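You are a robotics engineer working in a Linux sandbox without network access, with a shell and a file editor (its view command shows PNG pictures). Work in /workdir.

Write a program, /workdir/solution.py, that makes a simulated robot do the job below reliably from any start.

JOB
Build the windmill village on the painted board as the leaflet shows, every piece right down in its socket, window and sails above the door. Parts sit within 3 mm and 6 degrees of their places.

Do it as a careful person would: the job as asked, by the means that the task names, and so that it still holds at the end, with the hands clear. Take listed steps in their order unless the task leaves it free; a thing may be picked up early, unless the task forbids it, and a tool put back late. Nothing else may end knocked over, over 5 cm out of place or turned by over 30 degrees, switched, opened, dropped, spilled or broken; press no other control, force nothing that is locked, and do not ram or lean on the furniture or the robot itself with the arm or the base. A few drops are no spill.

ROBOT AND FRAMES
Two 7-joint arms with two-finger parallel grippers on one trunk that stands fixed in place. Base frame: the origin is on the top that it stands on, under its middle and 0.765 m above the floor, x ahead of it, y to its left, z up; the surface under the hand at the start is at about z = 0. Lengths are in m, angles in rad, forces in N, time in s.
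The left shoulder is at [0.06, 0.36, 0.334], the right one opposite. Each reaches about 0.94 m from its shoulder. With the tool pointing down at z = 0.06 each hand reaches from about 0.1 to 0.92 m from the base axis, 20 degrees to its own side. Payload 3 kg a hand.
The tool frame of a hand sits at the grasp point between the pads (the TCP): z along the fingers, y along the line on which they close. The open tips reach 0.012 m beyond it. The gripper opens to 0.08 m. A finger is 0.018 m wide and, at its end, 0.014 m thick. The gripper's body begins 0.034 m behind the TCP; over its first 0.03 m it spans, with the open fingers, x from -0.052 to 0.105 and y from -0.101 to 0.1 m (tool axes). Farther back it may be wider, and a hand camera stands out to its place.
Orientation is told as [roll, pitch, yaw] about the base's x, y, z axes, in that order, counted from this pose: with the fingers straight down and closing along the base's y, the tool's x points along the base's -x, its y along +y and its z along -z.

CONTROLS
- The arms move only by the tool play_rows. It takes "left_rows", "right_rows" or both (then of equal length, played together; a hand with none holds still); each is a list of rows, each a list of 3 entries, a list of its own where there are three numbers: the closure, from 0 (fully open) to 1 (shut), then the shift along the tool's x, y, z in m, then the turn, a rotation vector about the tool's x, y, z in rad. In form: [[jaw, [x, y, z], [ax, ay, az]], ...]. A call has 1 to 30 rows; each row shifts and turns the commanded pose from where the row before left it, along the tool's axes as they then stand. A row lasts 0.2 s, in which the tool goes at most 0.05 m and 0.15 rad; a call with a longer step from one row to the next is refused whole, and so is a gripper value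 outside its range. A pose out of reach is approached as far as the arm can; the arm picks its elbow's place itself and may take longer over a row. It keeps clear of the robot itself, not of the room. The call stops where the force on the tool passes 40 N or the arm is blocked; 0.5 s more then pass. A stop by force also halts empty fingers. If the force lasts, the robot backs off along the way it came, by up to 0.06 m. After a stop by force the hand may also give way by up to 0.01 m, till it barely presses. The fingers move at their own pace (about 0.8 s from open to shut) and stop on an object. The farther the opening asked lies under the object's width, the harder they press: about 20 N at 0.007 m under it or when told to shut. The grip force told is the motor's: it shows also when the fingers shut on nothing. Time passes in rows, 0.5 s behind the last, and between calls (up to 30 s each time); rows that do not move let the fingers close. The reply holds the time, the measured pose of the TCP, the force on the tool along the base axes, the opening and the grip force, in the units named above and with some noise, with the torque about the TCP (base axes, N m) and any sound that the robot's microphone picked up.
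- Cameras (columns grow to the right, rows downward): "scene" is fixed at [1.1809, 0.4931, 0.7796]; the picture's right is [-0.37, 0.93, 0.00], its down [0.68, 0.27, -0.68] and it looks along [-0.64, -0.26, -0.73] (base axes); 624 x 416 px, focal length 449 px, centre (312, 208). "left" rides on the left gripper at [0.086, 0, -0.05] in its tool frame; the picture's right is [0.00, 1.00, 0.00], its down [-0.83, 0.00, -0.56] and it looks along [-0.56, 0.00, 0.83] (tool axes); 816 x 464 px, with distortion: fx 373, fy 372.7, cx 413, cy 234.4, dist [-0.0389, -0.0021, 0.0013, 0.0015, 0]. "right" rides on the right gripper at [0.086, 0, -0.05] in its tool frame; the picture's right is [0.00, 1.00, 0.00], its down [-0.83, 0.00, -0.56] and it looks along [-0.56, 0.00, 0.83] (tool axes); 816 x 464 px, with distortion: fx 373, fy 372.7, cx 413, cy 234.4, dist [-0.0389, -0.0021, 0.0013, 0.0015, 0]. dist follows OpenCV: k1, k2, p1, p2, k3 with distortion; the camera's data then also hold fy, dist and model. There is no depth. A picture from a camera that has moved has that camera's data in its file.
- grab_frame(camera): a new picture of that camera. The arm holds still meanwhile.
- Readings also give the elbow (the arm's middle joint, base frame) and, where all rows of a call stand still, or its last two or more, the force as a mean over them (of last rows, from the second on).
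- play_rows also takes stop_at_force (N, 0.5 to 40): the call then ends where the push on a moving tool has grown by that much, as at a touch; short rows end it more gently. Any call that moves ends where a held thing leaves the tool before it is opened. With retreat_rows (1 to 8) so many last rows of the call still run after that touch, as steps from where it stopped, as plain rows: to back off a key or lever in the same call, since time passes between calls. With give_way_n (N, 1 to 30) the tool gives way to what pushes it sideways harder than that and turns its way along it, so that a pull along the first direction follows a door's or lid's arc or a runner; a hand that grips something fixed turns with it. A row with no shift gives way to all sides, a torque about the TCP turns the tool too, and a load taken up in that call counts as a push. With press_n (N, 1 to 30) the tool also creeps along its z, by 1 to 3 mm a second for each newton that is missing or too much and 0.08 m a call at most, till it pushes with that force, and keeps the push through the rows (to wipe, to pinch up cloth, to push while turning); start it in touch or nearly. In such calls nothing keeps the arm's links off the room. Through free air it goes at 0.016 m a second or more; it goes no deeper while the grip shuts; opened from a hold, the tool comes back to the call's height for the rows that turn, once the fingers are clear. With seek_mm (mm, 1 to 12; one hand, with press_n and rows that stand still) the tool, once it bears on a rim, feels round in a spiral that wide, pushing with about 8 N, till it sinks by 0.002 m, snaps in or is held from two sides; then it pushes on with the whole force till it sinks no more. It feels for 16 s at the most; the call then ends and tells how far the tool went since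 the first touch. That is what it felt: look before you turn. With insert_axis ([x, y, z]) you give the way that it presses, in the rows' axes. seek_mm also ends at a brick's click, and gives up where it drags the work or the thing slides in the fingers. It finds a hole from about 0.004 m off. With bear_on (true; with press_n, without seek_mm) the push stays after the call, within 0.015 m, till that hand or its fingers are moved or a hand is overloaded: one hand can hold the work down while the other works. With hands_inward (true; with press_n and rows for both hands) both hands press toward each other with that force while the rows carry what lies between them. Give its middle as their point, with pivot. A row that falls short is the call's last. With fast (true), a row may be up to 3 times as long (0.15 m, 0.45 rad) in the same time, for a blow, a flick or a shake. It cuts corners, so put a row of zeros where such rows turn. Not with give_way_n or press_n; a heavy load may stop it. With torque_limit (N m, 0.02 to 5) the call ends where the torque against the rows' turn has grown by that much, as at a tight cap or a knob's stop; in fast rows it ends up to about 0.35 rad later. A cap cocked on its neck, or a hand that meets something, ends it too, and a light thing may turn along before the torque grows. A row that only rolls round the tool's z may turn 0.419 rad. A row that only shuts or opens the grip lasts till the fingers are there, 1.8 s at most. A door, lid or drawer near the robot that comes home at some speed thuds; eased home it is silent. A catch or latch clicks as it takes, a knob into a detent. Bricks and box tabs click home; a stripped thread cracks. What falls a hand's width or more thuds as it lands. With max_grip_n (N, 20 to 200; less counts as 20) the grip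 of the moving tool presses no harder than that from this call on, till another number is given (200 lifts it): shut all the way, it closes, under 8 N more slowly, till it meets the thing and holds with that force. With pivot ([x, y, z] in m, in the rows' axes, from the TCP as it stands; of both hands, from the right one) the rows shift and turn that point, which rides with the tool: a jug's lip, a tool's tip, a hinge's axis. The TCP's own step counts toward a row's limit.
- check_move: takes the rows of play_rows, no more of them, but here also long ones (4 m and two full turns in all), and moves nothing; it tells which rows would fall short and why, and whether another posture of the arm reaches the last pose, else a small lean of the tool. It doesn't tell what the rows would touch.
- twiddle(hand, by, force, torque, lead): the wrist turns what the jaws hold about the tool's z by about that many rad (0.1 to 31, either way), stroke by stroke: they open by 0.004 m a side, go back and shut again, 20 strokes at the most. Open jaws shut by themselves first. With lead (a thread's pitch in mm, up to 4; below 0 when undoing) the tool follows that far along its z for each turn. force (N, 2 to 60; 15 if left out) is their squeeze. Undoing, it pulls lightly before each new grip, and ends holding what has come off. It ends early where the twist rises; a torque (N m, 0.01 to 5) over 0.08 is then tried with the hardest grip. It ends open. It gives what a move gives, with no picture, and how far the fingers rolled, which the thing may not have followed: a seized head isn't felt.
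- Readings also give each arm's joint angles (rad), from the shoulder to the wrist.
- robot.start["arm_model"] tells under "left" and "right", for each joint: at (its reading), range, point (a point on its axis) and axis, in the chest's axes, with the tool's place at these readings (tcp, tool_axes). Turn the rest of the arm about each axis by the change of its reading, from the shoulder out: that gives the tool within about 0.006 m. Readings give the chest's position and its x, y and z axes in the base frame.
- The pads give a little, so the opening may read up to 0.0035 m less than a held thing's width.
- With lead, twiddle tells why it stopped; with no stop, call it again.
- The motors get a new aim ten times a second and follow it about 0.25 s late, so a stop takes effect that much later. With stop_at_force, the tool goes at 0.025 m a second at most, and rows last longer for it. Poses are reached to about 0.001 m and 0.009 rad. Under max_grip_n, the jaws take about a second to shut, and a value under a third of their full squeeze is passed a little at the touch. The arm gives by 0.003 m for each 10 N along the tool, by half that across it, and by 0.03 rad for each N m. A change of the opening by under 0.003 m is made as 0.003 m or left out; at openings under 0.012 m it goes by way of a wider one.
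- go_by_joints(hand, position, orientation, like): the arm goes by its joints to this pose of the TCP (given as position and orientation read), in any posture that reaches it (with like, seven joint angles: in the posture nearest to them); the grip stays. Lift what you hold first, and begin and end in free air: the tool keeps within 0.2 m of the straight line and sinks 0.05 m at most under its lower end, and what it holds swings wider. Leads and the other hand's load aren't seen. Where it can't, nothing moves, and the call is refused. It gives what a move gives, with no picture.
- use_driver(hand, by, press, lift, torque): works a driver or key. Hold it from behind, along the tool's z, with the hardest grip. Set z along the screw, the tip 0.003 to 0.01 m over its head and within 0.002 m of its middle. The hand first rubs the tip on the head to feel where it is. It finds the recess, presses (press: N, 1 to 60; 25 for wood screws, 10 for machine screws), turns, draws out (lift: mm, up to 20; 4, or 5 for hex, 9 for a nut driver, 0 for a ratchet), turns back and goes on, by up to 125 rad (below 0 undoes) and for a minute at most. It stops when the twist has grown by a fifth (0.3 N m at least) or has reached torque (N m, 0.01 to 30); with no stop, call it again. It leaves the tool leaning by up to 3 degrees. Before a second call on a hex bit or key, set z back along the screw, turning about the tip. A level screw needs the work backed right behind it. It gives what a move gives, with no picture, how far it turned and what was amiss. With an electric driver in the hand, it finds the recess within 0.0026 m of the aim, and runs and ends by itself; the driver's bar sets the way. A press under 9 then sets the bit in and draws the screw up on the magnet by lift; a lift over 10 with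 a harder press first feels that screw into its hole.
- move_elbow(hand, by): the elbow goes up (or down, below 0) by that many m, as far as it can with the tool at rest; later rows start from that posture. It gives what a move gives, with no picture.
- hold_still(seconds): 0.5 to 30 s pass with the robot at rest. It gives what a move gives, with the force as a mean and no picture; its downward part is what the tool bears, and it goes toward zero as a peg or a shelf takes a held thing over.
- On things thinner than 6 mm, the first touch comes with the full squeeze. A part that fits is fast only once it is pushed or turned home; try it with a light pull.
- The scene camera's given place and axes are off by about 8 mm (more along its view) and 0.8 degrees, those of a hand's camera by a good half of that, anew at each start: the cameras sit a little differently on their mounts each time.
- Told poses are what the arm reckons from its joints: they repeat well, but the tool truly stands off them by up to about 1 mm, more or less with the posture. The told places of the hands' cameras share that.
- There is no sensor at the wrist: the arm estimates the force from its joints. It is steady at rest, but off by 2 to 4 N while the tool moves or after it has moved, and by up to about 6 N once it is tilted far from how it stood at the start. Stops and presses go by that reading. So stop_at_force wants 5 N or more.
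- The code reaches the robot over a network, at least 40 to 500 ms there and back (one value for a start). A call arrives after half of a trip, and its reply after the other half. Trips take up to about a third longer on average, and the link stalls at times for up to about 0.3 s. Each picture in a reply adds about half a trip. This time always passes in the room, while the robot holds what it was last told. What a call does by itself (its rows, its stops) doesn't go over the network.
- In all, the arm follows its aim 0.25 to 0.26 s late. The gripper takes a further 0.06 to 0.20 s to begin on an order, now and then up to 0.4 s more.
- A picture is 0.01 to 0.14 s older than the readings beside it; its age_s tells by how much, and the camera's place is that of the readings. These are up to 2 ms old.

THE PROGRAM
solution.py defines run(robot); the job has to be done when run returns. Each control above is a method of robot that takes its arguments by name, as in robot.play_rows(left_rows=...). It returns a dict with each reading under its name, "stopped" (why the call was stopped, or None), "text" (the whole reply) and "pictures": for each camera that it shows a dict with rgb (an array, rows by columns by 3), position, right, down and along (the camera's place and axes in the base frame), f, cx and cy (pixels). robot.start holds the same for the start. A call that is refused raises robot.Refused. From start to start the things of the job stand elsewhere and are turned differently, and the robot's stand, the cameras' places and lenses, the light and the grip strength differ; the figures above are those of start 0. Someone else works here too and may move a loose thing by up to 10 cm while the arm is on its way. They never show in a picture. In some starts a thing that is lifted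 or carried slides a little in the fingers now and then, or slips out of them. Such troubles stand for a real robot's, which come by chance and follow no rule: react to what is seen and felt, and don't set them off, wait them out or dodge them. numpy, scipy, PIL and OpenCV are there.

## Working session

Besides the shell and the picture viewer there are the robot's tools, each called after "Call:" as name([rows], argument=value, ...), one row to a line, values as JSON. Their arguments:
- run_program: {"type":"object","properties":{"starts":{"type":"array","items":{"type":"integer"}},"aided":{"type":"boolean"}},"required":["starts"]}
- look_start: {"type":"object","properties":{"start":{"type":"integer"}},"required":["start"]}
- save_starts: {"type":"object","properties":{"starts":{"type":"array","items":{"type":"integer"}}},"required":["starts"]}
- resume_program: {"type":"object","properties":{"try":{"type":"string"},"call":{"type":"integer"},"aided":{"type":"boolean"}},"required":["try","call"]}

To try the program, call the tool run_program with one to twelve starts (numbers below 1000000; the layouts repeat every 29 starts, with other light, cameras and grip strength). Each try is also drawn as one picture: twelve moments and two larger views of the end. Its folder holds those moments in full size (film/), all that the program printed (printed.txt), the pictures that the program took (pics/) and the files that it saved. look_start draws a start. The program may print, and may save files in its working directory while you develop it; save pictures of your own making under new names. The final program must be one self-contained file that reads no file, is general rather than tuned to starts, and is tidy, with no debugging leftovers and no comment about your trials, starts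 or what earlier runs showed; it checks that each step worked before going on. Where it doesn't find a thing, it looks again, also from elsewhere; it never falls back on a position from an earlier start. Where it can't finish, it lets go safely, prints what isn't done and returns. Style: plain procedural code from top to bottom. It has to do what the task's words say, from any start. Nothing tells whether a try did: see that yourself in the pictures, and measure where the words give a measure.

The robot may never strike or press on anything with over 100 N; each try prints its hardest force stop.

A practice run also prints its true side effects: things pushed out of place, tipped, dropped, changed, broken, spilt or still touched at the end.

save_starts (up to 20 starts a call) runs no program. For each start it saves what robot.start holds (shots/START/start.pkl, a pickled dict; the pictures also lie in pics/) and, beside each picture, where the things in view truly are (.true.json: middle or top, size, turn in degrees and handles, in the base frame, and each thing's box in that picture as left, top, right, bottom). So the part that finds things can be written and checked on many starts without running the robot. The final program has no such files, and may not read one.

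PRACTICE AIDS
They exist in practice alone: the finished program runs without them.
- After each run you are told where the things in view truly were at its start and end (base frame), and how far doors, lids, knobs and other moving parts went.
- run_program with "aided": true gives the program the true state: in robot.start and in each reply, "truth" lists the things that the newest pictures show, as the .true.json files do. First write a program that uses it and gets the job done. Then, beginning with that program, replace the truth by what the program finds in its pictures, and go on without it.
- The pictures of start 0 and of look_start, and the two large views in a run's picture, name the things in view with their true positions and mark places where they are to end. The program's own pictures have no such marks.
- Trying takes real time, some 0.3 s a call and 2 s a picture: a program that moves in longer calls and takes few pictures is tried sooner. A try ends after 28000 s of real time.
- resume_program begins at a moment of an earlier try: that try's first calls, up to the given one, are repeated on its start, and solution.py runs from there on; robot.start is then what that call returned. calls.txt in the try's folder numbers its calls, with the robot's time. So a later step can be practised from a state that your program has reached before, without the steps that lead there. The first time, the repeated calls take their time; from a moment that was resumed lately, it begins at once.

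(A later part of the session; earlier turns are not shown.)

```bash
cd /workdir; cat dev/pics.py; cat dev/hooks.py; awk '$4=="grab_frame"{n++} {if ($2>1250 && $2<1600 && $4!="hold_still") printf "%s:%s:%s%s ", $1,$2,substr($4,1,4), ($4=="grab_frame"? "#" n : "")}' runs/051_start5817/calls.txt; ls runs/051_start5817/pics | sed -n '1,8p;600,606p'
```

```text
"""pics.py RUN n n n ... -> v/a.png (whole pictures, 2 per row)"""
import sys,glob,cv2,numpy as np
ims=[cv2.putText(cv2.imread(glob.glob(f'/workdir/runs/{sys.argv[1]}/pics/{int(k):03d}_*.png')[0]),k,(5,20),0,.7,(0,255,0),2) for k in sys.argv[2:]]
ims=[cv2.resize(i,(680,387),interpolation=cv2.INTER_AREA) for i in ims];ims+=[0*ims[0]]*(len(ims)%2)
cv2.imwrite('/workdir/v/a.png',np.vstack([np.hstack(ims[i:i+2]) for i in range(0,len(ims),2)]))


# ======== DEV HOOKS (not in final)
import time as _time, pickle as _pickle, os as _os, traceback as _tb
np.set_printoptions(precision=1,suppress=True,linewidth=200)
_t0=_time.time(); _S={'n':0,'ov':0,'job':None}
_OPT.update(_OPT.get('per',{}).get(int((_os.getcwd()+'start-1').split('start')[1].split('/')[0] or -1) if 'start' in _os.getcwd() else -1,{}))
class _Done(BaseException): pass
class _Skip(BaseException): pass
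def _log(*a):
    with open('log.txt','a') as f: print('%4d c%d'%(_time.time()-_t0,_S['n']),*a,file=f)
def _six(T): return ' '.join('%.1f'%v for v in np.r_[T[:3,3]*1000,turn_of(T)/DEG])
def _tilt(T): return round(np.arccos(np.clip(T[2,2],-1,1))/DEG)
class _Robot:
    def __init__(s,r): s._r=r; s.start=r.start; s.Refused=r.Refused
    def __getattr__(s,n):
        f=getattr(s._r,n)
        def g(**k):
            try: out=f(**k)
            except s.Refused as e: _log('   REFUSED',n,str(e)[:30],*([joints_of(_S['job'],k['hand']).round(2).tolist(),np.round(k['like'],2).tolist()] if 'like' in k and _S['job'] else [])); raise
            if n=='go_by_joints' and _S['job']:
                q0,q1,q2=joints_of(_S['job'],k['hand']),np.array(k['like']),np.array(out[k['hand']+'_joint angles'])
                with open('swings.txt','a') as f_: print(_S['n'],int(k['hand']=='right'),*np.r_[q0,q1,q2,out['time_s']-_S['job']['reading']['time_s']].round(3),file=f_)
                if abs(q1-q2).max()>.3: _log('   ASTRAY',q0.round(2).tolist(),q1.round(2).tolist(),q2.round(2).tolist())
            if n!='check_move': _S['n']+=1
            elif 'no clear' in out['text']: _S['noclear']=_S.get('noclear',0)+1
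            if out.get('stopped'):
                h=k.get('hand') or ('left' if 'left_rows' in k else 'right')
                j=_S['job'];hd=j and j['held']; _S['hard']=_S.get('hard',0)+(n=='go_by_joints' and 'left the' not in out['stopped'])
                if j and 'changed by as' not in out['stopped']: _pickle.dump({k:v for k,v in j.items() if k not in('robot','kit')},open('stop%d.pkl'%_S['n'],'wb'))
                d=inv(seat_of(j,hd['name']))@tool_pose({'reading':out},h)@hd['pose'] if hd else None
                _log('   touch' if 'changed by as' in out['stopped'] else '   STOP '+n+' '+out['stopped'][:120],d[:3,3]*1000 if hd and norm(d[:3,3])<.04 else np.array(out[h+'_position'])*1000)
            for key in out:
                if 'sound' in key or 'heard' in key: _log('   SOUND',n,out[key])
            return out
        return g
def _overlay(view,shape,T,text,size=300):
    c,d=project(view,carry(T,shape['middle'])); r=shape['radius']*1.15*view['lens'][0,0]/d;k=size/(2*r)
    A=np.array([[k,0,size/2-k*c[0]],[0,k,size/2-k*c[1]]])
    if view['pose'][2,1]>0: A=np.array([[-1,0,size],[0,-1,size]])@np.vstack([A,[0,0,1]])
    im=cv2.warpAffine(np.ascontiguousarray(view['image'][:,:,::-1]),A,(size,size),flags=cv2.INTER_CUBIC)
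    rims,b=outline(view,shape,T,[],250)
    for p in project(view,carry(T,rims[:,0]))[0]@A[:,:2].T+A[:,2]: cv2.circle(im,(int(p[0]*16),int(p[1]*16)),12,(0,255,0),-1,cv2.LINE_AA,4)
    for cc,t in (((0,0,0),3),((255,255,255),1)): cv2.putText(im,text,(3,14),0,.45,cc,t)
    return im
def _wrap(name,after,before=None):
    f=globals()[name]
    def g(*a,**k):
        b=before(*a,**k) if before else None
        r=f(*a,**k)
        try: after(r,b,*a,**k)
        except Exception: _log('hook error',name,_tb.format_exc()[-300:])
        return r
    globals()[name]=g
def _keep(kind,name,shape,T,views,score):
    _os.makedirs('ov',exist_ok=True)
    for i,v in enumerate(views): cv2.imwrite('ov/%04d_%d_%s_%s.jpg'%(_S['n'],i,kind,name.replace(' ','')),_overlay(v,shape,T,'c%d %s %.2f'%(_S['n'],kind,score)))
    small=[dict(v,image=cv2.imencode('.jpg',v['image'],[1,97])[1],fingers=[t for _,t in v['fingers']]) for v in views]
    _pickle.dump((name,T,small,dict(_S['job']['poses']),_S['job']['board']),open('ov/%04d_%s_%s.pkl'%(_S['n'],kind,name.replace(' ','')),'wb'))
def _a(r,b,shape,views,prior,*a): _S['prev']=_S.get('fit'); _S['fit']=(r[0],r[1],views,prior)
_wrap('best_fit',_a)
def _a(r,b,job,hand,name):
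    T,s,views,_=_S['fit']; _keep('look',name,job['kit'][name],T,views,s); e=seat_error(job,name)
    _log(' look',hand[0],name,r,'%.2f'%s,len(views),'mid',carry(T,job['kit'][name]['middle'])*1000,'tilt',_tilt(T),'UNMARKED'*(name in job['unmarked']),'err %.1f %.1f %.1f'%(e[0]/MM,e[1]/MM,e[2]/DEG) if e[0]<.02 else '')
_wrap('look_closely',_a)
def _a(r,b,job,view,*a):
    h=job['held']; _keep('held',h['name'],job['kit'][h['name']],view['tool']@h['pose'],[view],_S['prev'][1])
    d=h['pose']@inv(b)
    if not r or norm(d[:3,3])>_OPT.get('quiet',1)*.001 or norm(turn_of(d))>_OPT.get('quiet',1)*1.2*DEG:
        _log('   held',r,'%.2f %.2f'%(_S['prev'][1],_S['fit'][1]) if _S['fit'][2][0] is view else 'skin','d',_six(d),'w %.1f'%(job['reading'][h['hand']+'_width']*1000))
_wrap('see_held',_a,lambda job,view,*a:job['held']['pose'].copy())
def _a(r,b,job,view):
    d=inv(b)@job['board']
    if not r or norm(d[:3,3])>.0015: _log('   board',r,_six(d))
_wrap('follow_board',_a,lambda job,view:job['board'])
def _a(r,b,job,hand,name,*a):
    if not r:
        _pickle.dump({k:v for k,v in job.items() if k not in('robot','kit')},open('noplan%d.pkl'%_S['n'],'wb')); return _log('  NO PLAN',hand,name)
    sh=job['kit'][name];G=sh['grasps'][r['grasp']];T=seat_of(job,r['socket'])@r['spin'] if r['socket'] else r['pose']
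    _log('  plan',hand[0],(r['socket'] and r['socket']+' STANDUP'*bool(r['leaning'])) or 'rest %s t%d'%(T[:2,3]*1000,_tilt(T)),'w',round(sh['widths'][r['grasp']]*1000),'at',G[:3,3]*1000,'tilts',180-_tilt(job['poses'][name]@G),180-_tilt(T@G))
_wrap('plan_move',_a)
def _a(r,b,job,hand,name,*a):
    if len(job['failed'])>b or _S.get('noclear'): _log('  approach',bool(r),'refused',len(job['failed'])-b,'no-clear',_S.pop('noclear',0))
_wrap('approach',_a,lambda job,*a:len(job['failed']))
_wrap('take_hold',lambda r,b,job,hand,*a: r or _log('  PICK FAILED fit %.2f'%_S['fit'][1],'grip',_S.get('grip')),lambda *a:_S.pop('grip',0))
def _a(r,b,job,hand,target,*a,**k):
    if not r and not job['reading']['stopped']: _log('   SHORT',_six(inv(target)@tool_pose(job,hand)),job['reading']['text'][-160:].replace(chr(10),' ') if 'short' in job['reading']['text'] else '')
_wrap('glide',_a)
def _a(r,b,job,hand,opening,**k):
    if opening==0: _S['grip']=r
_wrap('set_jaws',_a)
_wrap('insert',lambda r,b,*a: r or _log('  INSERT FAILED'))
_wrap('lay_down',lambda r,b,*a: r or _log('  LAY FAILED'))
_wrap('travel',lambda r,b,*a: r or _log('  TRAVEL FAILED'))
_wrap('find_board',lambda r,b,*a: _log('  FIND BOARD',r))
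def _b(job,way):
    h=job['held']; d=inv(seat_of(job,h['name']))@tool_pose(job,h['hand'])@h['pose']
    if norm(d[:3,3])<.03: _log('   release at',_six(d))
    if _OPT.get('press') and norm(d[:3,3])<.03:
        job['reading']=job['robot'].play_rows(**{h['hand']+'_rows':[[1,[0,0,0],[0,0,0]]]*10},press_n=18,insert_axis=(-way@job['aim'][h['hand']][:3,:3]).tolist())
        _log('   pressed',job['reading']['text'][-200:].replace(chr(10),' ') if 'click' in job['reading']['text'] else '');see_held(job,snap(job,h['hand']))
        _log('   after press',_six(inv(seat_of(job,h['name']))@tool_pose(job,h['hand'])@h['pose']))
_wrap('let_go',lambda *a:0,_b)
_wrap('calibrate',lambda r,b,job,hand: _log('calibrate',hand,r,r and _six(job['mount'][hand]),'board',_six(job['board'])))
def _a(r,b,job,scans,names):
    _log('recognise',len(scans),'scans; missing',[n for n in names if n not in job['poses']])
    if len(names)>3 or any(n not in job['poses'] for n in names): _pickle.dump(({k:v for k,v in job.items() if k not in('robot','kit')},[(v,c.astype(np.float32)) for v,c in scans]),open('scan%d.pkl'%_S['n'],'wb'))
_wrap('recognise',_a)
def _b(job,name):
    if name not in job['seated']: _pickle.dump({k:v for k,v in job.items() if k not in('robot','kit')},open('job%d.pkl'%_S['n'],'wb'))
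    _log('==',name); _S['t']=_time.time()
    if name==_OPT.get('until'): raise _Done()
_wrap('set_piece',lambda *a:0,_b)
_sp=set_piece; _S['skipped']=[]
def set_piece(job,name):
    if name in _S['skipped']: return True
    if name not in _OPT.get('only',[name]): _S['skipped'].append(name); return True
    try: r=(job['kit'][name]['on'] not in _S['skipped']) and _sp(job,name)
    except _Skip: r=False
    if not r:
        _log('GAVE UP',name); print('GAVE UP',name)
        _S['skipped'].append(name)
    return True
def _b(*a):
    if _time.time()-_S.get('t',_t0)>_OPT.get('limit',900)+400*(not a[0]['seated']) and not a[0]['held']: _log('TIME LIMIT'); raise _Skip()
_wrap('snap',lambda *a:0,_b)
_begin=begin
def begin(robot):
    if 'job' in _OPT:
        job=_pickle.load(open(_OPT['job'],'rb')); job.update(robot=robot,kit=build_kit()); job.setdefault('lost',{}); job.setdefault('moves',0); job.setdefault('bumps',[]); job.setdefault('tight',False); job.setdefault('unseen',np.zeros((0,3))); job['seated']=set(job['seated']); _S['n']=int(_OPT['job'].split('job')[-1][:-4])
    else: job=_begin(robot)
    _S['job']=job
    return job
_run=run
def run(robot):
    try: _run(_Robot(robot))
    except _Done: pass
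    except Exception: _log(_tb.format_exc()); raise
    _log('end')
def _a(r,b,prior,T):
    if abs(prior['spread'][2]-.0025)<1e-9 and abs(prior['spread'][0]-.0003)<1e-9 and _S.get('fit') and _S['fit'][0] is T: _log('   roof %.1f score %.2f'%(r[2]*1000,_S['fit'][1]))
_wrap('departure',_a)
def _a(r,b,views,planes,*a,**k):
    if _OPT.get('sweeps'):
        _S['sw']=_S.get('sw',0)+1; _pickle.dump(([dict(v,fingers=[t for _,t in v['fingers']]) for v in views],r.astype(np.float32)),open('sweep%d.pkl'%_S['sw'],'wb'))
_wrap('sweep',_a)
def _b(*a):
    if _time.time()-_t0>_OPT.get('total',3600): _log('TOTAL LIMIT'); raise _Done()
    if _S.get('hard',0)>_OPT.get('hard',2): _log('TOO MANY STOPS'); raise _Done()
_wrap('snap',lambda *a:0,_b); _wrap('travel',lambda *a:0,_b)


def _a(r,b,points): _log('tall',len(points),len(r)); np.save('tall.npy',points.astype(np.float32))
_wrap('of_large_bodies',_a)
if _OPT.get('exp'): exec(open('/workdir/dev/'+_OPT['exp']).read())
1028:1250.3:go_b 1030:1251.4:grab#257 1031:1252.6:go_b 1033:1253.7:grab#258 1034:1254.8:go_b 1036:1255.9:grab#259 1037:1262.0:go_b 1039:1263.1:grab#260 1040:1264.8:go_b 1042:1266.0:grab#261 1043:1267.7:go_b 1045:1268.8:grab#262 1046:1270.7:go_b 1048:1271.8:grab#263 1049:1273.2:go_b 1051:1274.3:grab#264 1052:1282.5:go_b 1054:1283.6:grab#265 1055:1285.1:go_b 1057:1286.2:grab#266 1058:1287.6:go_b 1060:1288.7:grab#267 1061:1290.1:go_b 1063:1291.2:grab#268 1064:1292.5:go_b 1066:1293.6:grab#269 1067:1299.4:go_b 1069:1300.6:grab#270 1070:1301.6:go_b 1072:1302.7:grab#271 1073:1303.8:go_b 1075:1305.0:grab#272 1076:1306.0:go_b 1078:1307.1:grab#273 1079:1308.3:go_b 1081:1309.4:grab#274 1082:1315.3:go_b 1083:1317.4:go_b 1085:1318.5:grab#275 1086:1320.2:go_b 1088:1321.5:grab#276 1089:1322.6:go_b 1091:1323.7:grab#277 1092:1324.8:go_b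 1094:1325.9:grab#278 1095:1327.1:go_b 1097:1328.2:grab#279 1098:1334.1:go_b 1099:1335.9:go_b 1101:1337.0:grab#280 1102:1338.0:go_b 1104:1339.2:grab#281 1105:1340.2:go_b 1107:1341.3:grab#282 1108:1342.4:go_b 1110:1343.5:grab#283 1111:1344.6:go_b 1113:1345.7:grab#284 1114:1350.9:go_b 1116:1352.0:grab#285 1117:1353.7:go_b 1119:1354.8:grab#286 1120:1355.8:go_b 1122:1356.9:grab#287 1123:1358.1:go_b 1125:1359.2:grab#288 1126:1360.2:go_b 1128:1361.4:grab#289 1129:1366.3:go_b 1131:1367.4:grab#290 1132:1368.5:go_b 1134:1369.6:grab#291 1135:1370.8:go_b 1137:1371.9:grab#292 1138:1373.1:go_b 1140:1374.2:grab#293 1141:1375.5:go_b 1143:1376.6:grab#294 1144:1383.0:go_b 1146:1384.1:grab#295 1147:1385.0:go_b 1149:1386.1:grab#296 1150:1387.9:go_b 1152:1389.0:grab#297 1153:1390.8:go_b 1155:1391.9:grab#298 1156:1392.9:go_b 1158:1394.0:grab#299 1159:1399.4:go_b 1161:1400.5:grab#300 1162:1401.6:go_b 1164:1402.7:grab#301 1165:1403.7:go_b 1167:1404.8:grab#302 1168:1405.8:go_b 1170:1406.9:grab#303 1171:1408.0:go_b 1173:1409.1:grab#304 1174:1414.1:go_b 1176:1415.2:grab#305 1177:1416.2:go_b 1179:1417.3:grab#306 1180:1418.8:go_b 1182:1419.9:grab#307 1183:1421.2:go_b 1185:1422.3:grab#308 1186:1423.5:go_b 1188:1424.6:grab#309 1189:1441.8:go_b 1190:1443.7:go_b 1192:1444.9:grab#310 1193:1445.9:go_b 1195:1447.0:grab#311 1196:1448.0:go_b 1198:1449.1:grab#312 1199:1450.6:go_b 1201:1451.7:grab#313 1202:1452.6:go_b 1204:1453.8:grab#314 1205:1459.2:go_b 1207:1460.3:grab#315 1208:1461.5:go_b 1210:1462.6:grab#316 1211:1463.7:go_b 1213:1464.8:grab#317 1214:1466.4:go_b 1216:1467.5:grab#318 1217:1468.5:go_b 1219:1469.7:grab#319 1220:1475.2:go_b 1222:1476.3:grab#320 1223:1477.5:go_b 1225:1478.6:grab#321 1226:1479.8:go_b 1228:1480.9:grab#322 1229:1482.3:go_b 1231:1483.4:grab#323 1232:1484.5:go_b 1234:1485.7:grab#324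 1235:1491.7:go_b 1237:1492.8:grab#325 1238:1494.1:go_b 1240:1495.2:grab#326 1241:1496.6:go_b 1243:1497.8:grab#327 1244:1499.0:go_b 1246:1500.2:grab#328 1247:1501.8:go_b 1249:1503.0:grab#329 1250:1508.2:go_b 1252:1509.3:grab#330 1253:1510.5:go_b 1255:1511.6:grab#331 1256:1512.8:go_b 1258:1513.9:grab#332 1259:1515.0:go_b 1261:1516.1:grab#333 1262:1517.3:go_b 1264:1518.5:grab#334 1265:1524.2:go_b 1267:1525.3:grab#335 1268:1526.3:go_b 1270:1527.5:grab#336 1271:1528.5:go_b 1273:1529.6:grab#337 1274:1530.8:go_b 1276:1531.9:grab#338 1277:1532.8:go_b 1279:1533.9:grab#339 1280:1539.3:go_b 1282:1540.5:grab#340 1283:1541.7:go_b 1285:1542.8:grab#341 1286:1543.9:go_b 1288:1545.0:grab#342 1289:1546.3:go_b 1291:1547.4:grab#343 1292:1548.6:go_b 1294:1549.7:grab#344 1295:1554.9:go_b 1297:1556.2:grab#345 1298:1558.0:go_b 1300:1559.2:grab#346 1301:1560.4:go_b 1303:1561.5:grab#347 1304:1563.3:go_b 1306:1564.4:grab#348 1307:1566.3:go_b 1309:1567.4:grab#349 1310:1572.5:go_b 1312:1573.7:grab#350 1313:1574.6:go_b 1315:1575.8:grab#351 1316:1576.8:go_b 1318:1577.9:grab#352 1319:1579.0:go_b 1321:1580.1:grab#353 1322:1581.2:go_b 1324:1582.3:grab#354 1325:1588.0:go_b 1327:1589.2:grab#355 1328:1590.1:go_b 1330:1591.3:grab#356 1331:1592.3:go_b 1333:1593.4:grab#357 1334:1594.4:go_b 1336:1595.5:grab#358 1337:1596.5:go_b 1339:1597.7:grab#359 000_left.json
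000_left.png
000_right.json
000_right.png
000_scene.json
000_scene.png
008_left.json
008_left.png
1809_left.png
1812_left.json
1812_left.png
1815_left.json
1815_left.png
1818_left.json
1818_left.png
```

```bash
cd /workdir; cat src/k_work.py
```

```text
# ---------------------------------------------------------------- looking closely

GLIMPSED, SEEN, SURE = 0.52, 0.62, 0.74  # scores of a fit


def neighbours(job, name, point):
    """The board and the other pieces that may hide something near a point."""
    return [(BOARD_BULK, job["board"])] + [(job["kit"][other], T) for other, T in job["poses"].items()
                                           if other != name and norm(T[:3, 3] - point) < 0.2]


def move_board(job, board):
    """Takes a new pose of the board, and with it of all that stands on it."""
    for name, T in job["poses"].items():
        if (abs(carry(inv(job["board"]), T[:3, 3])[:2]) < BOARD_HALF * MM).all():
            job["poses"][name] = board @ inv(job["board"]) @ T
    job["board"] = board


def follow_board(job, view):
    seen = board_seen(job, view)
    if seen is not None:
        move_board(job, seen)
    return seen is not None


def tied_to_board(job, view):
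    """The view with its pose taken from the board's paint, where that shows."""
    seen = board_seen(job, view)
    if seen is None:
        return view
    change = job["board"] @ inv(seen)
    return dict(view, pose=change @ view["pose"], tool=change @ view["tool"],
                fingers=[(shape, change @ T) for shape, T in view["fingers"]])


def find_board(job, hand):
    """Looks at the whole board from above, in case that it has been moved."""
    for distance in (0.28, 0.38):
        cameras = camera_poses(job["board"][:3, 3], bearings((60, 75, 90)), (distance,))
        if bring_camera(job, hand, cameras, 8 * (1 + cameras[:, 2, 2]), surroundings(job)):
            view = snap(job, hand)
            if follow_board(job, view):
                return True
            seen = board_seen(dict(job, board=spot_board(view, job["board"][:3, 3], 0.3)[0]), view, 30)
            if seen is not None:
                move_board(job, seen)
                return follow_board(job, view)
    return False


def view_from_new_side(job, hand, name, views):
    """One more close view of a piece, from a side that these views leave out; or None."""
    shape, T = job["kit"][name], job["poses"][name]
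    middle = carry(T, shape["middle"])
    near = 0.11 + 1.2 * shape["radius"]
    ways = np.array(bearings((35, 50, 65), 30))
    costs = 1.5 * abs(ways[:, 2] + 0.7)
    overlap = 0 if name in job["unmarked"] else 0.45
    for view in views:
        costs += 4 * np.maximum(0, ways @ unit(middle - view["pose"][:3, 3]) - overlap)
    if shape["mark"] and not views:
        costs -= ways @ T[:3, 1]
    for other in neighbours(job, name, middle):
        costs += [4 * hidden_by(*other, middle - near * way, carry(T, shape["points"][:30])).mean() for way in ways]
    cameras = camera_poses(middle, ways, (near, near + 0.05, near + 0.12), range(0, 360, 45))
    costs = np.repeat(costs, len(cameras) // len(ways)) + 12 * norm(cameras[:, :3, 3] - middle, axis=1)
    if not bring_camera(job, hand, cameras, 3 * costs, surroundings(job)):
        return None
    view = snap(job, hand)
    return tied_to_board(job, view) if (abs(carry(inv(job["board"]), middle)[:2]) < BOARD_HALF * MM).all() else view


def level_ground(job, name):
    """Takes the grain out of the heights round a piece, as its lowest point tells what it rests on."""
    shape, T, clutter = job["kit"][name], job["poses"][name], job["clutter"]
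    ground = max(0, carry(T, shape["hull"])[:, 2].min())
    near = norm(clutter[:, :2] - carry(T, shape["middle"])[:2], axis=1) < shape["radius"] + 0.04
    clutter[near & (abs(clutter[:, 2] - ground - 1.25 * MM) < 1.25 * MM), 2] = ground


def measure(job, name, views):
    """A piece's pose in these views, allowing that it has leaned over or spun on its peg: (pose, score)."""
    shape, was = job["kit"][name], job["poses"][name]
    others = neighbours(job, name, was[:3, 3])
    spins = name == "sail cross"
    guesses = [was @ turn(way) for way in lathe([(9 * DEG, 0)], 8) if shape["tippy"]]
    guesses += [was @ turn(Z * a * DEG) for a in range(-40, 41, 10) if spins]
    prior = belief(was, was @ shift(shape["middle"]), 3, (6, 6, 25 if spins else 6))
    T = best_fit(shape, views, prior, others, job["chance"], 8 * len(views) - 8, guesses)[0]
    if shape["mark"] and name not in job["seated"]:
        T, clarity = face_mark(shape, T, views, others)
        (job["unmarked"].discard if clarity > 0.2 else job["unmarked"].add)(name)
    prior = belief(T, T, 1.5, (2, 2, 5)) if shape["mark"] else loose_belief(shape, T, 2, 3)
    moved = best_fit(shape, views, prior, others, job["chance"], 4)
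    if name not in job["seated"]:
        return moved
    still = best_fit(shape, views, loose_belief(shape, was, 0.5, 0.7), others, job["chance"], 2)
    built_over = rider_on(job, name) not in (None, "sail cross")
    return moved if moved[1] > still[1] + (0.1 if built_over else 0.03) else still


def rooted(job, name, T):
    """A tree's pose with its peg in the socket, if it stands there: the crown's place tells the lean best."""
    crown = job["kit"][name]["points"].mean(0)
    seat = seat_of(job, name)
    top = carry(inv(seat) @ T, crown)
    if norm(top[:2]) > 0.2 * crown[2] or abs(top[2] - crown[2]) > 3 * MM or T[2, 2] < 0.95:
        return T
    lean = inv(turned_up(seat[:3, :3] @ unit(top))) @ turned_up(T[:3, 2])
    return shift(carry(T, crown)) @ lean @ pose(T[:3, :3]) @ shift(-crown)


def note_pose(job, name, T):
    """Takes a new pose of a piece, and with it of those that it carries."""
    rider = rider_on(job, name)
    if rider:
        note_pose(job, rider, T @ inv(job["poses"][name]) @ job["poses"][rider])
    job["poses"][name] = T


def look_closely(job, hand, name):
    """Measures a piece's pose from two sides, or from more while in doubt.

    Gives False if it is not there, and None if this hand can't get to look."""
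    views, score = [], 0
    for _ in range(5):
        view = view_from_new_side(job, hand, name, views)
        if view is None:
            break
        views.append(view)
        if len(views) < 2:
            continue
        T, score = measure(job, name, views)
        if score > SEEN:
            note_pose(job, name, rooted(job, name, T) if name in TREES else T)
            level_ground(job, name)
            job["refuted"][name].clear()
        if (score > SURE or len(views) > 2) and (score < SEEN or name not in job["unmarked"]):
            break
    return bool(score > SEEN) if len(views) > 1 else None


def seat_error(job, name):
    """How far a piece is from its seat: (sideways, along the socket, angle)."""
    shape = job["kit"][name]
    off = inv(seat_of(job, name)) @ job["poses"][name]
    angle = min(norm(turn_of(off @ spin)) for spin in spins_of(shape))
    return norm(off[:2, 3]), off[2, 3], np.arccos(min(1, off[2, 2])) if shape["alike"] == ROUND else angle


def sits_well(job, name):
    """Whether a piece is in its place, with more to spare when it has just been set. The sails droop on their axle."""
    aside, proud, angle = seat_error(job, name)
    limit = 5 if name in job["seated"] or name == "sail cross" else 3.5
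    return aside < 2.5 * MM and abs(proud) < 2 * MM and angle < limit * DEG


# ---------------------------------------------------------------- picking up and setting down

TOUCH = 7
OVERSHOOT = 6 * MM
TRIES = 20


def see_held(job, view, askew=False):
    """Measures how the piece sits in the fingers, as it may have slid, or turned while they closed askew."""
    held = job["held"]
    shape, T = job["kit"][held["name"]], view["tool"] @ held["pose"]
    sliding = belief(T, view["tool"], (4, 0.7, 4), (3, 8, 4))
    for before in held["seen"] if shape["ragged"] else ():
        followed = follow_skin(shape, *before, view, sliding)
        if followed is not None:
            held.update(pose=inv(view["tool"]) @ followed, seen=held["seen"][:2] + [(followed, view)])
            return True
    others = neighbours(job, held["name"], T[:3, 3])
    still = best_fit(shape, [view], belief(T, view["tool"], 0.5, 1.5), others, job["chance"], 1)
    slid = best_fit(shape, [view], sliding, others, job["chance"], 12)
    if askew or slid[1] < SEEN:
        swinging = belief(T, view["tool"], (7, 1, 7), 15 if askew else (5, 22, 8))
        swung = best_fit(shape, [view], swinging, others, job["chance"], 40)
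        slid = swung if swung[1] > slid[1] + 0.06 else slid
    T, score = slid if slid[1] > still[1] + 0.04 else still
    held["pose"] = inv(view["tool"]) @ T
    return score > GLIMPSED


def back_off(job, hand, way):
    glide(job, hand, shift(0.035 * way) @ job["aim"][hand], 0.008)


def approach(job, hand, name, seating):
    """Plans a piece's next move and brings the open hand over its grip. Gives the plan, or None."""
    shape, room = job["kit"][name], surroundings(job)
    for _ in range(6):
        plan = plan_move(job, hand, name, seating)
        if plan is None:
            break
        tool = job["poses"][name] @ shape["grasps"][plan["grasp"]]
        set_jaws(job, hand, roomy_opening(surroundings(job, name), tool, shape["widths"][plan["grasp"]]))
        if travel(job, hand, plan["joints"], room) and "fall short" not in verdict_on(job, hand, tool):
            return plan
        job["failed"].append(tool)
    return None


def take_hold(job, hand, name, grasp, way):
    """Comes in against that way and grips a piece, after a last look that it still lies there."""
    shape, wide = job["kit"][name], job["opening"][hand]
    hold, width = shape["grasps"][grasp], shape["widths"][grasp]
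    others = neighbours(job, name, job["poses"][name][:3, 3])
    prior = loose_belief(shape, job["poses"][name], 0.7, 0.3)
    T, score = best_fit(shape, [snap(job, hand)], prior, others, job["chance"], 3)
    if score < GLIMPSED:
        return False
    glide(job, hand, shift(way * (way @ (job["aim"][hand] - T @ hold)[:3, 3])) @ T @ hold)
    if glide(job, hand, T @ hold, 0.005, stop_at_force=TOUCH + 2) and settle(job, hand, T @ hold):
        view = snap(job, hand)
        T = fit_edges(shape, T, [view], loose_belief(shape, T, 0.5, 0.2), others, (5, 3))[0]
        gripped = set_jaws(job, hand, 0)
        if max(1.5 * MM, width - (20 if shape["askew"][grasp] else 6) * MM) < gripped < width + 6 * MM:
            turned = T @ hold @ inv(shape["grips"][grasp])
            job["held"] = {"hand": hand, "name": name, "pose": inv(tool_pose(job, hand)) @ turned, "width": gripped,
                           "seen": [(T, view)]}
            del job["poses"][name]
            return True
        set_jaws(job, hand, max(wide, gripped + PLAY))
    job["failed"].append(T @ hold)
    back_off(job, hand, way)
    return False


def let_go(job, way):
    """Opens the jaws as far as there is room and draws the hand back."""
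    held = job["held"]
    tool = tool_pose(job, held["hand"])
    wide = roomy_opening(surroundings(job), tool, held["width"] + MM)
    job["poses"][held["name"]] = tool @ held["pose"]
    if not holding(job):
        lose(job, held["name"], tool @ held["pose"])
    job["held"] = None
    set_jaws(job, held["hand"], wide)
    back_off(job, held["hand"], way)


def carry_over(job, goal, way):
    """Brings the held piece to free air over a goal, allowing that it has turned a little in the fingers."""
    hand, room = job["held"]["hand"], surroundings(job)
    for lean in (0, 2 * DEG, -2 * DEG):
        tool = goal @ inv(job["held"]["pose"]) @ turn(Y * lean)
        joints = hover_posture(job, hand, tool, way, room, carried_points(job, hand))
        if joints is not None:
            return travel(job, hand, joints, room) and holding(job)
    return False


def lay_down(job, goal):
    """Lowers the held piece onto the table till it touches."""
    held = job["held"]
    hand, name = held["hand"], held["name"]
    if not carry_over(job, goal, Z):
        return False
    tool = goal @ inv(held["pose"])
    see_held(job, snap(job, hand))
    tool = shift(-Z * carry(tool @ held["pose"], job["kit"][name]["hull"])[:, 2].min()) @ tool
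    if glide(job, hand, shift(Z * 4 * MM) @ tool, 0.005, stop_at_force=TOUCH + 2):
        glide(job, hand, shift(-Z * MM) @ tool, 0.001, stop_at_force=TOUCH)
    let_go(job, Z)
    if name in job["poses"]:
        job["poses"][name] = settled(job["kit"][name], job["poses"][name])
    return True


def put_down_here(job):
    """Lowers the held piece till it rests on whatever is under it."""
    hand = job["held"]["hand"]
    if holding(job):
        glide(job, hand, shift(-Z * job["aim"][hand][2, 3]) @ job["aim"][hand], 0.003, stop_at_force=TOUCH)
    let_go(job, Z)


def line_up(job, plan, offset):
    """Steers the held piece by sight to an offset from its seat."""
    held = job["held"]
    hand = held["hand"]
    for _ in range(4):
        target = seat_of(job, plan["socket"]) @ shift(offset) @ plan["spin"] @ inv(held["pose"])
        change = inv(tool_pose(job, hand) @ held["pose"]) @ target @ held["pose"]
        if norm(change[:3, 3]) < 0.5 * MM and norm(turn_of(change)) < 0.8 * DEG:
            break
        if norm(change[:3, 3]) > 5 * MM and not glide(job, hand, target, 0.005, stop_at_force=TOUCH + 2):
            return False
        settle(job, hand, target)
        view = snap(job, hand)
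        follow_board(job, view)
        if not holding(job) or not see_held(job, view):
            return False
    return True


def way_left(job, seat):
    """How far the held piece still has to go along its socket."""
    return (tool_pose(job, job["held"]["hand"]) @ job["held"]["pose"] - seat)[:3, 3] @ seat[:3, 2]


def advance(job, seat, left):
    """Moves the held piece along its socket till so much way is left or it touches, and takes a picture."""
    hand = job["held"]["hand"]
    glide(job, hand, shift(seat[:3, 2] * (left - way_left(job, seat))) @ job["aim"][hand], 0.0012, stop_at_force=TOUCH)
    return snap(job, hand)


def lower_in(job, seat):
    """Lowers the held piece till it touches; False if that is on the socket's rim.

    Once the well roof stands, which a jolt may tip, pieces stop just short of the socket's floor."""
    see_held(job, advance(job, seat, 2 * MM if "well roof" in job["seated"] else -OVERSHOOT))
    return way_left(job, seat) < job["kit"][job["held"]["name"]]["depth"] - 3.5 * MM


def slide_in(job, seat):
    """Slides the sails' axle in. The mill would tip before any force is felt, so its roof is watched instead."""
    held = job["held"]
    shape = job["kit"][held["name"]]

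    def roof_at(left, prior):
        view = tied_to_board(job, advance(job, seat, left))
        sails = (shape, view["tool"] @ held["pose"])
        return best_fit(job["kit"][shape["on"]], [view], prior, [sails], job["chance"], 6)[0]

    roof = job["poses"][shape["on"]]
    yielding = belief(roof, seat, (0.3, 0.3, 2.5), 0.3)
    for left in np.array([0.85, 0.65, 0.4, 0.2]) * shape["depth"]:
        if departure(yielding, roof_at(left, yielding))[2] < -2 * MM:
            nudged = belief(roof, roof, (0.7, 0.7, 0.1), (0.1, 0.1, 3))
            job["poses"][shape["on"]] = roof_at(shape["depth"] + 2 * MM, nudged)
            return False
    advance(job, seat, 0)
    return True


def bring_to_socket(job, plan):
    """Brings the held piece over its socket; False if it has slid so that the hand would not fit there."""
    held = job["held"]
    hand = held["hand"]
    for again in (False, True, True):
        seat = seat_of(job, plan["socket"]) @ plan["spin"]
        expected = seat @ inv(held["pose"])
        if not carry_over(job, seat, seat[:3, 2]):
            return False
        view = snap(job, hand)
        if not see_held(job, view) or not (follow_board(job, view) or again or find_board(job, hand)):
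            return False
        tool = seat_of(job, plan["socket"]) @ plan["spin"] @ inv(held["pose"])
        if norm((tool - expected)[:3, 3]) < 6 * MM and norm((view["tool"] - tool_pose(job, hand))[:3, 3]) < 2 * MM:
            points = np.vstack([HAND_FINE, both_fingers(FINGER_FINE, np.float64(held["width"] + LEAST_PLAY))])
            return above(surroundings(job)["fine"], 0, carry(tool, points)).min() > -2 * MM
    return False


def insert(job, plan):
    """Sets the held piece into its socket, trying a little to each side if it lands on the rim.

    A top-heavy piece is let go just clear of the socket's walls and floor, as it tips when it is under strain."""
    hand, shape = job["held"]["hand"], job["kit"][job["held"]["name"]]
    if not bring_to_socket(job, plan):
        return False
    way = seat_of(job, plan["socket"])[:3, 2]
    for aside in np.vstack([np.zeros((2, 3)), lathe([(1.5 * MM, 0)], 4), lathe([(2.8 * MM, 0)], 6)]):
        if not line_up(job, plan, aside + Z * (shape["depth"] + 4 * MM)):
            break
        seat = seat_of(job, plan["socket"])
        if (lower_in if way[2] > 0.9 else slide_in)(job, seat):
            if shape["tippy"] and way[2] > 0.9:
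                line_up(job, plan, aside + Z * (way_left(job, seat) + 1.6 * MM))
            let_go(job, way)
            return True
        glide(job, hand, shift(way * 6 * MM) @ job["aim"][hand], 0.003)
    back_off(job, hand, way)
    return False


def stand_up(job, plan, T):
    """Turns the held piece, which leans in its socket at that pose, upright about its foot."""
    hand, seat = job["held"]["hand"], seat_of(job, plan["socket"])
    upright = shift(Z * ((T - seat)[2, 3] + 0.3 * MM)) @ seat @ plan["spin"]
    settle(job, hand, upright @ inv(T) @ tool_pose(job, hand))
    let_go(job, Z)


def move_piece(job, hand, name, plan):
    """Carries out a plan. A piece that can't be set down as planned is laid aside; one that slips out is sought."""
    shape, came_from = job["kit"][name], job["poses"][name]
    tool = came_from @ shape["grasps"][plan["grasp"]]
    way = way_out(job, name, tool)
    job["moves"] += 1
    if not take_hold(job, hand, name, plan["grasp"], way):
        return
    if plan["leaning"]:
        stand_up(job, plan, came_from)
        return
    see_held(job, snap(job, hand), shape["askew"][plan["grasp"]])
    back_off(job, hand, way)
    if insert(job, plan) if plan["socket"] else lay_down(job, plan["pose"]):
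        return
    job["failed"].append(tool)
    held = job["held"]
    if holding(job):
        aside = next(resting_plans(job, hand, name, inv(held["pose"])[None], [held["width"]], np.zeros(1)), None)
        if (aside and lay_down(job, aside["pose"])) or lay_down(job, came_from):
            return
    put_down_here(job)


def make_move(job, hand, name, seating=True):
    """Moves a piece toward its seat, or first lays aside the uppermost one on it; False if there is no way."""
    rider = rider_on(job, name)
    if rider:
        return look_closely(job, hand, rider) and make_move(job, hand, rider, False)
    plan = approach(job, hand, name, seating)
    if plan:
        job["seated"].discard(name)
        move_piece(job, hand, name, plan)
    return bool(plan)


def set_piece(job, name):
    """Looks, moves and looks again till a piece is seen to sit in its place.

    A first look that differs from what was known is checked before anything is moved."""
    for attempt in range(TRIES + 1):
        if name not in job["poses"] and not search(job, name):
            return False
        was, place, stretch = job["poses"][name], middle_of(job, name), 0.9 if attempt else 0.75
        board = job["board"][:3, 3]
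        hands = sorted(HANDS, key=lambda hand: reach_to(hand, board) + 5 * max(stretch, reach_to(hand, place)))
        looks = (look_closely(job, hand, name) for hand in hands if make_ready(job, hand))
        if not next((there for there in looks if there is not None), False):
            job["refuted"][name].append(job["poses"][name])
            lose(job, name, job["poses"][name])
        elif sits_well(job, name):
            job["seated"].add(name)
            return True
        elif attempt == 0 and name in job["seated"]:
            note_pose(job, name, was)
        elif attempt == 0 and norm(middle_of(job, name) - place) > 8 * MM:
            lose(job, name, job["poses"][name])
        elif attempt < TRIES and not any(make_ready(job, hand) and make_move(job, hand, name) for hand in hands):
            survey_round(job, place)
    return False


# ---------------------------------------------------------------- the job

def lift_hands(job):
    """Lifts the hands and draws the right one in; from its outer side it comes high over what may stand between."""
    glide(job, "left", shift(Z * (0.38 - job["aim"]["left"][2, 3])) @ job["aim"]["left"])
    (x, y, _), turned = job["aim"]["right"][:3, 3], joints_of(job, "right")[0]
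    if y < SHOULDER["right"][1] - 0.15:
        swing(job, "right", np.r_[turned, RAISED[1:]])
        swing(job, "right", np.r_[0.15, RAISED[1:]])
    else:
        glide(job, "right", pose(FINGERS_DOWN, (x, max(y, -0.25), 0.38)))
    glide(job, "right", pose(FINGERS_DOWN, SHOULDER["right"] + (0.26, 0.15, 0.1)))


def begin(robot):
    """All that is known of the job, as the first readings and the scene camera tell it."""
    job = {"robot": robot, "reading": robot.start, "chance": np.random.default_rng(0), "kit": build_kit(),
           "working": None, "held": None, "opening": dict.fromkeys(HANDS, OPEN), "mount": {}, "gain": {},
           "poses": {}, "lost": {}, "seated": set(), "unmarked": set(),
           "moves": 0, "bumps": [], "failed": [], "tight": False,
           "clutter": np.zeros((0, 3)), "tall": np.zeros((0, 3)), "hanging": np.zeros((0, 3))}
    job["refuted"] = {name: [] for name in job["kit"]}
    job["aim"] = {hand: tool_pose(job, hand) for hand in HANDS}
    job["camera"] = {hand: inv(job["aim"][hand]) @ view_of(robot.start["pictures"][hand])["pose"] for hand in HANDS}
    job["board"] = spot_board(view_of(robot.start["pictures"]["scene"]), (0.55, 0), 0.55)[0]
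    round_board = box(np.arange(-0.55, 0.55, 0.01), np.arange(-0.4, 0.1, 0.01), (0,))
    job["unseen"] = carry(job["board"], round_board) * (1, 1, 0)
    return job


def build(job):
    """Sets the pieces in order, then checks them all till a round needs no move. Gives those that are not done."""
    for _ in range(4):
        moves, undone = job["moves"], []
        for name, shape in job["kit"].items():
            waits = undone and (name not in job["seated"] or shape["on"] in undone)
            if waits or not set_piece(job, name):
                undone.append(name)
        if job["moves"] == moves:
            break
    return undone


def run(robot):
    job = begin(robot)
    try:
        lift_hands(job)
        look_around(job, "left")
        undone = build(job)
    except (robot.Refused, cv2.error, np.linalg.LinAlgError) as trouble:
        print("Can't go on:", trouble)
        undone = [name for name in job["kit"] if name not in job["seated"]]
        if job["held"]:
            put_down_here(job)
    for hand in HANDS:
        park(job, hand)
    print("Not done: " + ", ".join(undone) if undone else "The village is built.")
```

```bash
cd /workdir; awk '{if ($2>1080 && $2<1260 && $4!="hold_still") printf "%s:%s:%s ", $1,$2,substr($4,1,4)}' runs/051_start5817/calls.txt; echo; awk '$4=="play_rows" && $2>1250{printf "%s:%s ", $1,$2}' runs/051_start5817/calls.txt; cat runs/051_start5817/pics/1000_*.json 2>/dev/null | head -c 600
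```

```text
891:1082.3:go_b 892:1084.7:go_b 893:1084.7:chec 895:1085.8:grab 896:1086.7:play 897:1088.9:play 898:1089.7:play 900:1090.8:grab 901:1092.0:play 903:1093.1:grab 904:1094.9:play 905:1096.4:go_b 906:1098.2:go_b 907:1099.9:go_b 908:1102.6:go_b 910:1103.7:grab 911:1105.7:play 912:1107.7:play 913:1109.0:play 914:1110.5:play 915:1112.0:go_b 917:1113.2:grab 918:1116.7:go_b 920:1117.8:grab 921:1122.2:go_b 922:1125.9:go_b 924:1127.0:grab 925:1130.1:play 926:1131.7:go_b 927:1133.4:go_b 928:1133.4:chec 930:1134.5:grab 931:1135.4:play 932:1137.5:play 933:1138.3:play 934:1139.1:play 935:1139.9:play 936:1140.6:play 938:1141.8:grab 939:1143.7:play 941:1144.8:grab 942:1146.6:play 943:1149.5:go_b 944:1152.5:go_b 946:1153.6:grab 947:1155.4:play 948:1156.2:play 950:1157.3:grab 951:1158.4:play 952:1159.1:play 953:1159.9:play 954:1160.7:play 956:1161.8:grab 957:1162.9:play 958:1163.7:play 959:1164.5:play 960:1165.2:play 962:1166.3:grab 963:1169.0:play 965:1170.2:grab 966:1172.4:play 967:1174.0:play 968:1175.8:go_b 969:1178.5:go_b 971:1179.6:grab 972:1182.7:go_b 973:1185.1:go_b 974:1186.4:go_b 976:1187.5:grab 977:1190.6:go_b 978:1192.7:go_b 979:1194.0:go_b 981:1195.2:grab 982:1197.5:go_b 983:1199.0:go_b 984:1200.5:go_b 986:1201.6:grab 987:1205.6:go_b 989:1206.7:grab 990:1211.5:play 991:1213.5:go_b 992:1213.5:chec 994:1214.7:grab 995:1215.5:play 996:1217.7:play 997:1218.5:play 999:1219.6:grab 1000:1221.3:play 1002:1222.4:grab 1003:1224.2:play 1004:1226.7:go_b 1005:1228.6:play 1006:1230.2:play 1007:1232.0:go_b 1009:1233.1:grab 1010:1234.1:go_b 1012:1235.2:grab 1013:1236.2:go_b 1015:1237.3:grab 1016:1238.5:go_b 1018:1239.6:grab 1019:1240.8:go_b 1021:1241.9:grab 1022:1246.0:go_b 1024:1247.1:grab 1025:1248.1:go_b 1027:1249.2:grab 1028:1250.3:go_b 1030:1251.4:grab 1031:1252.6:go_b 1033:1253.7:grab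 1034:1254.8:go_b 1036:1255.9:grab 
{"position": [0.5375, 0.3831, 0.1159], "right": [-0.4981, 0.8671, -0.0011], "down": [0.8522, 0.4894, -0.1854], "along": [-0.1601, -0.0933, -0.9826], "f": 373.0, "cx": 413.0, "cy": 234.4, "fy": 372.7, "dist": [-0.0389, -0.0021, 0.0013, 0.0015, 0], "model": "radial", "age_s": 0.04}
```

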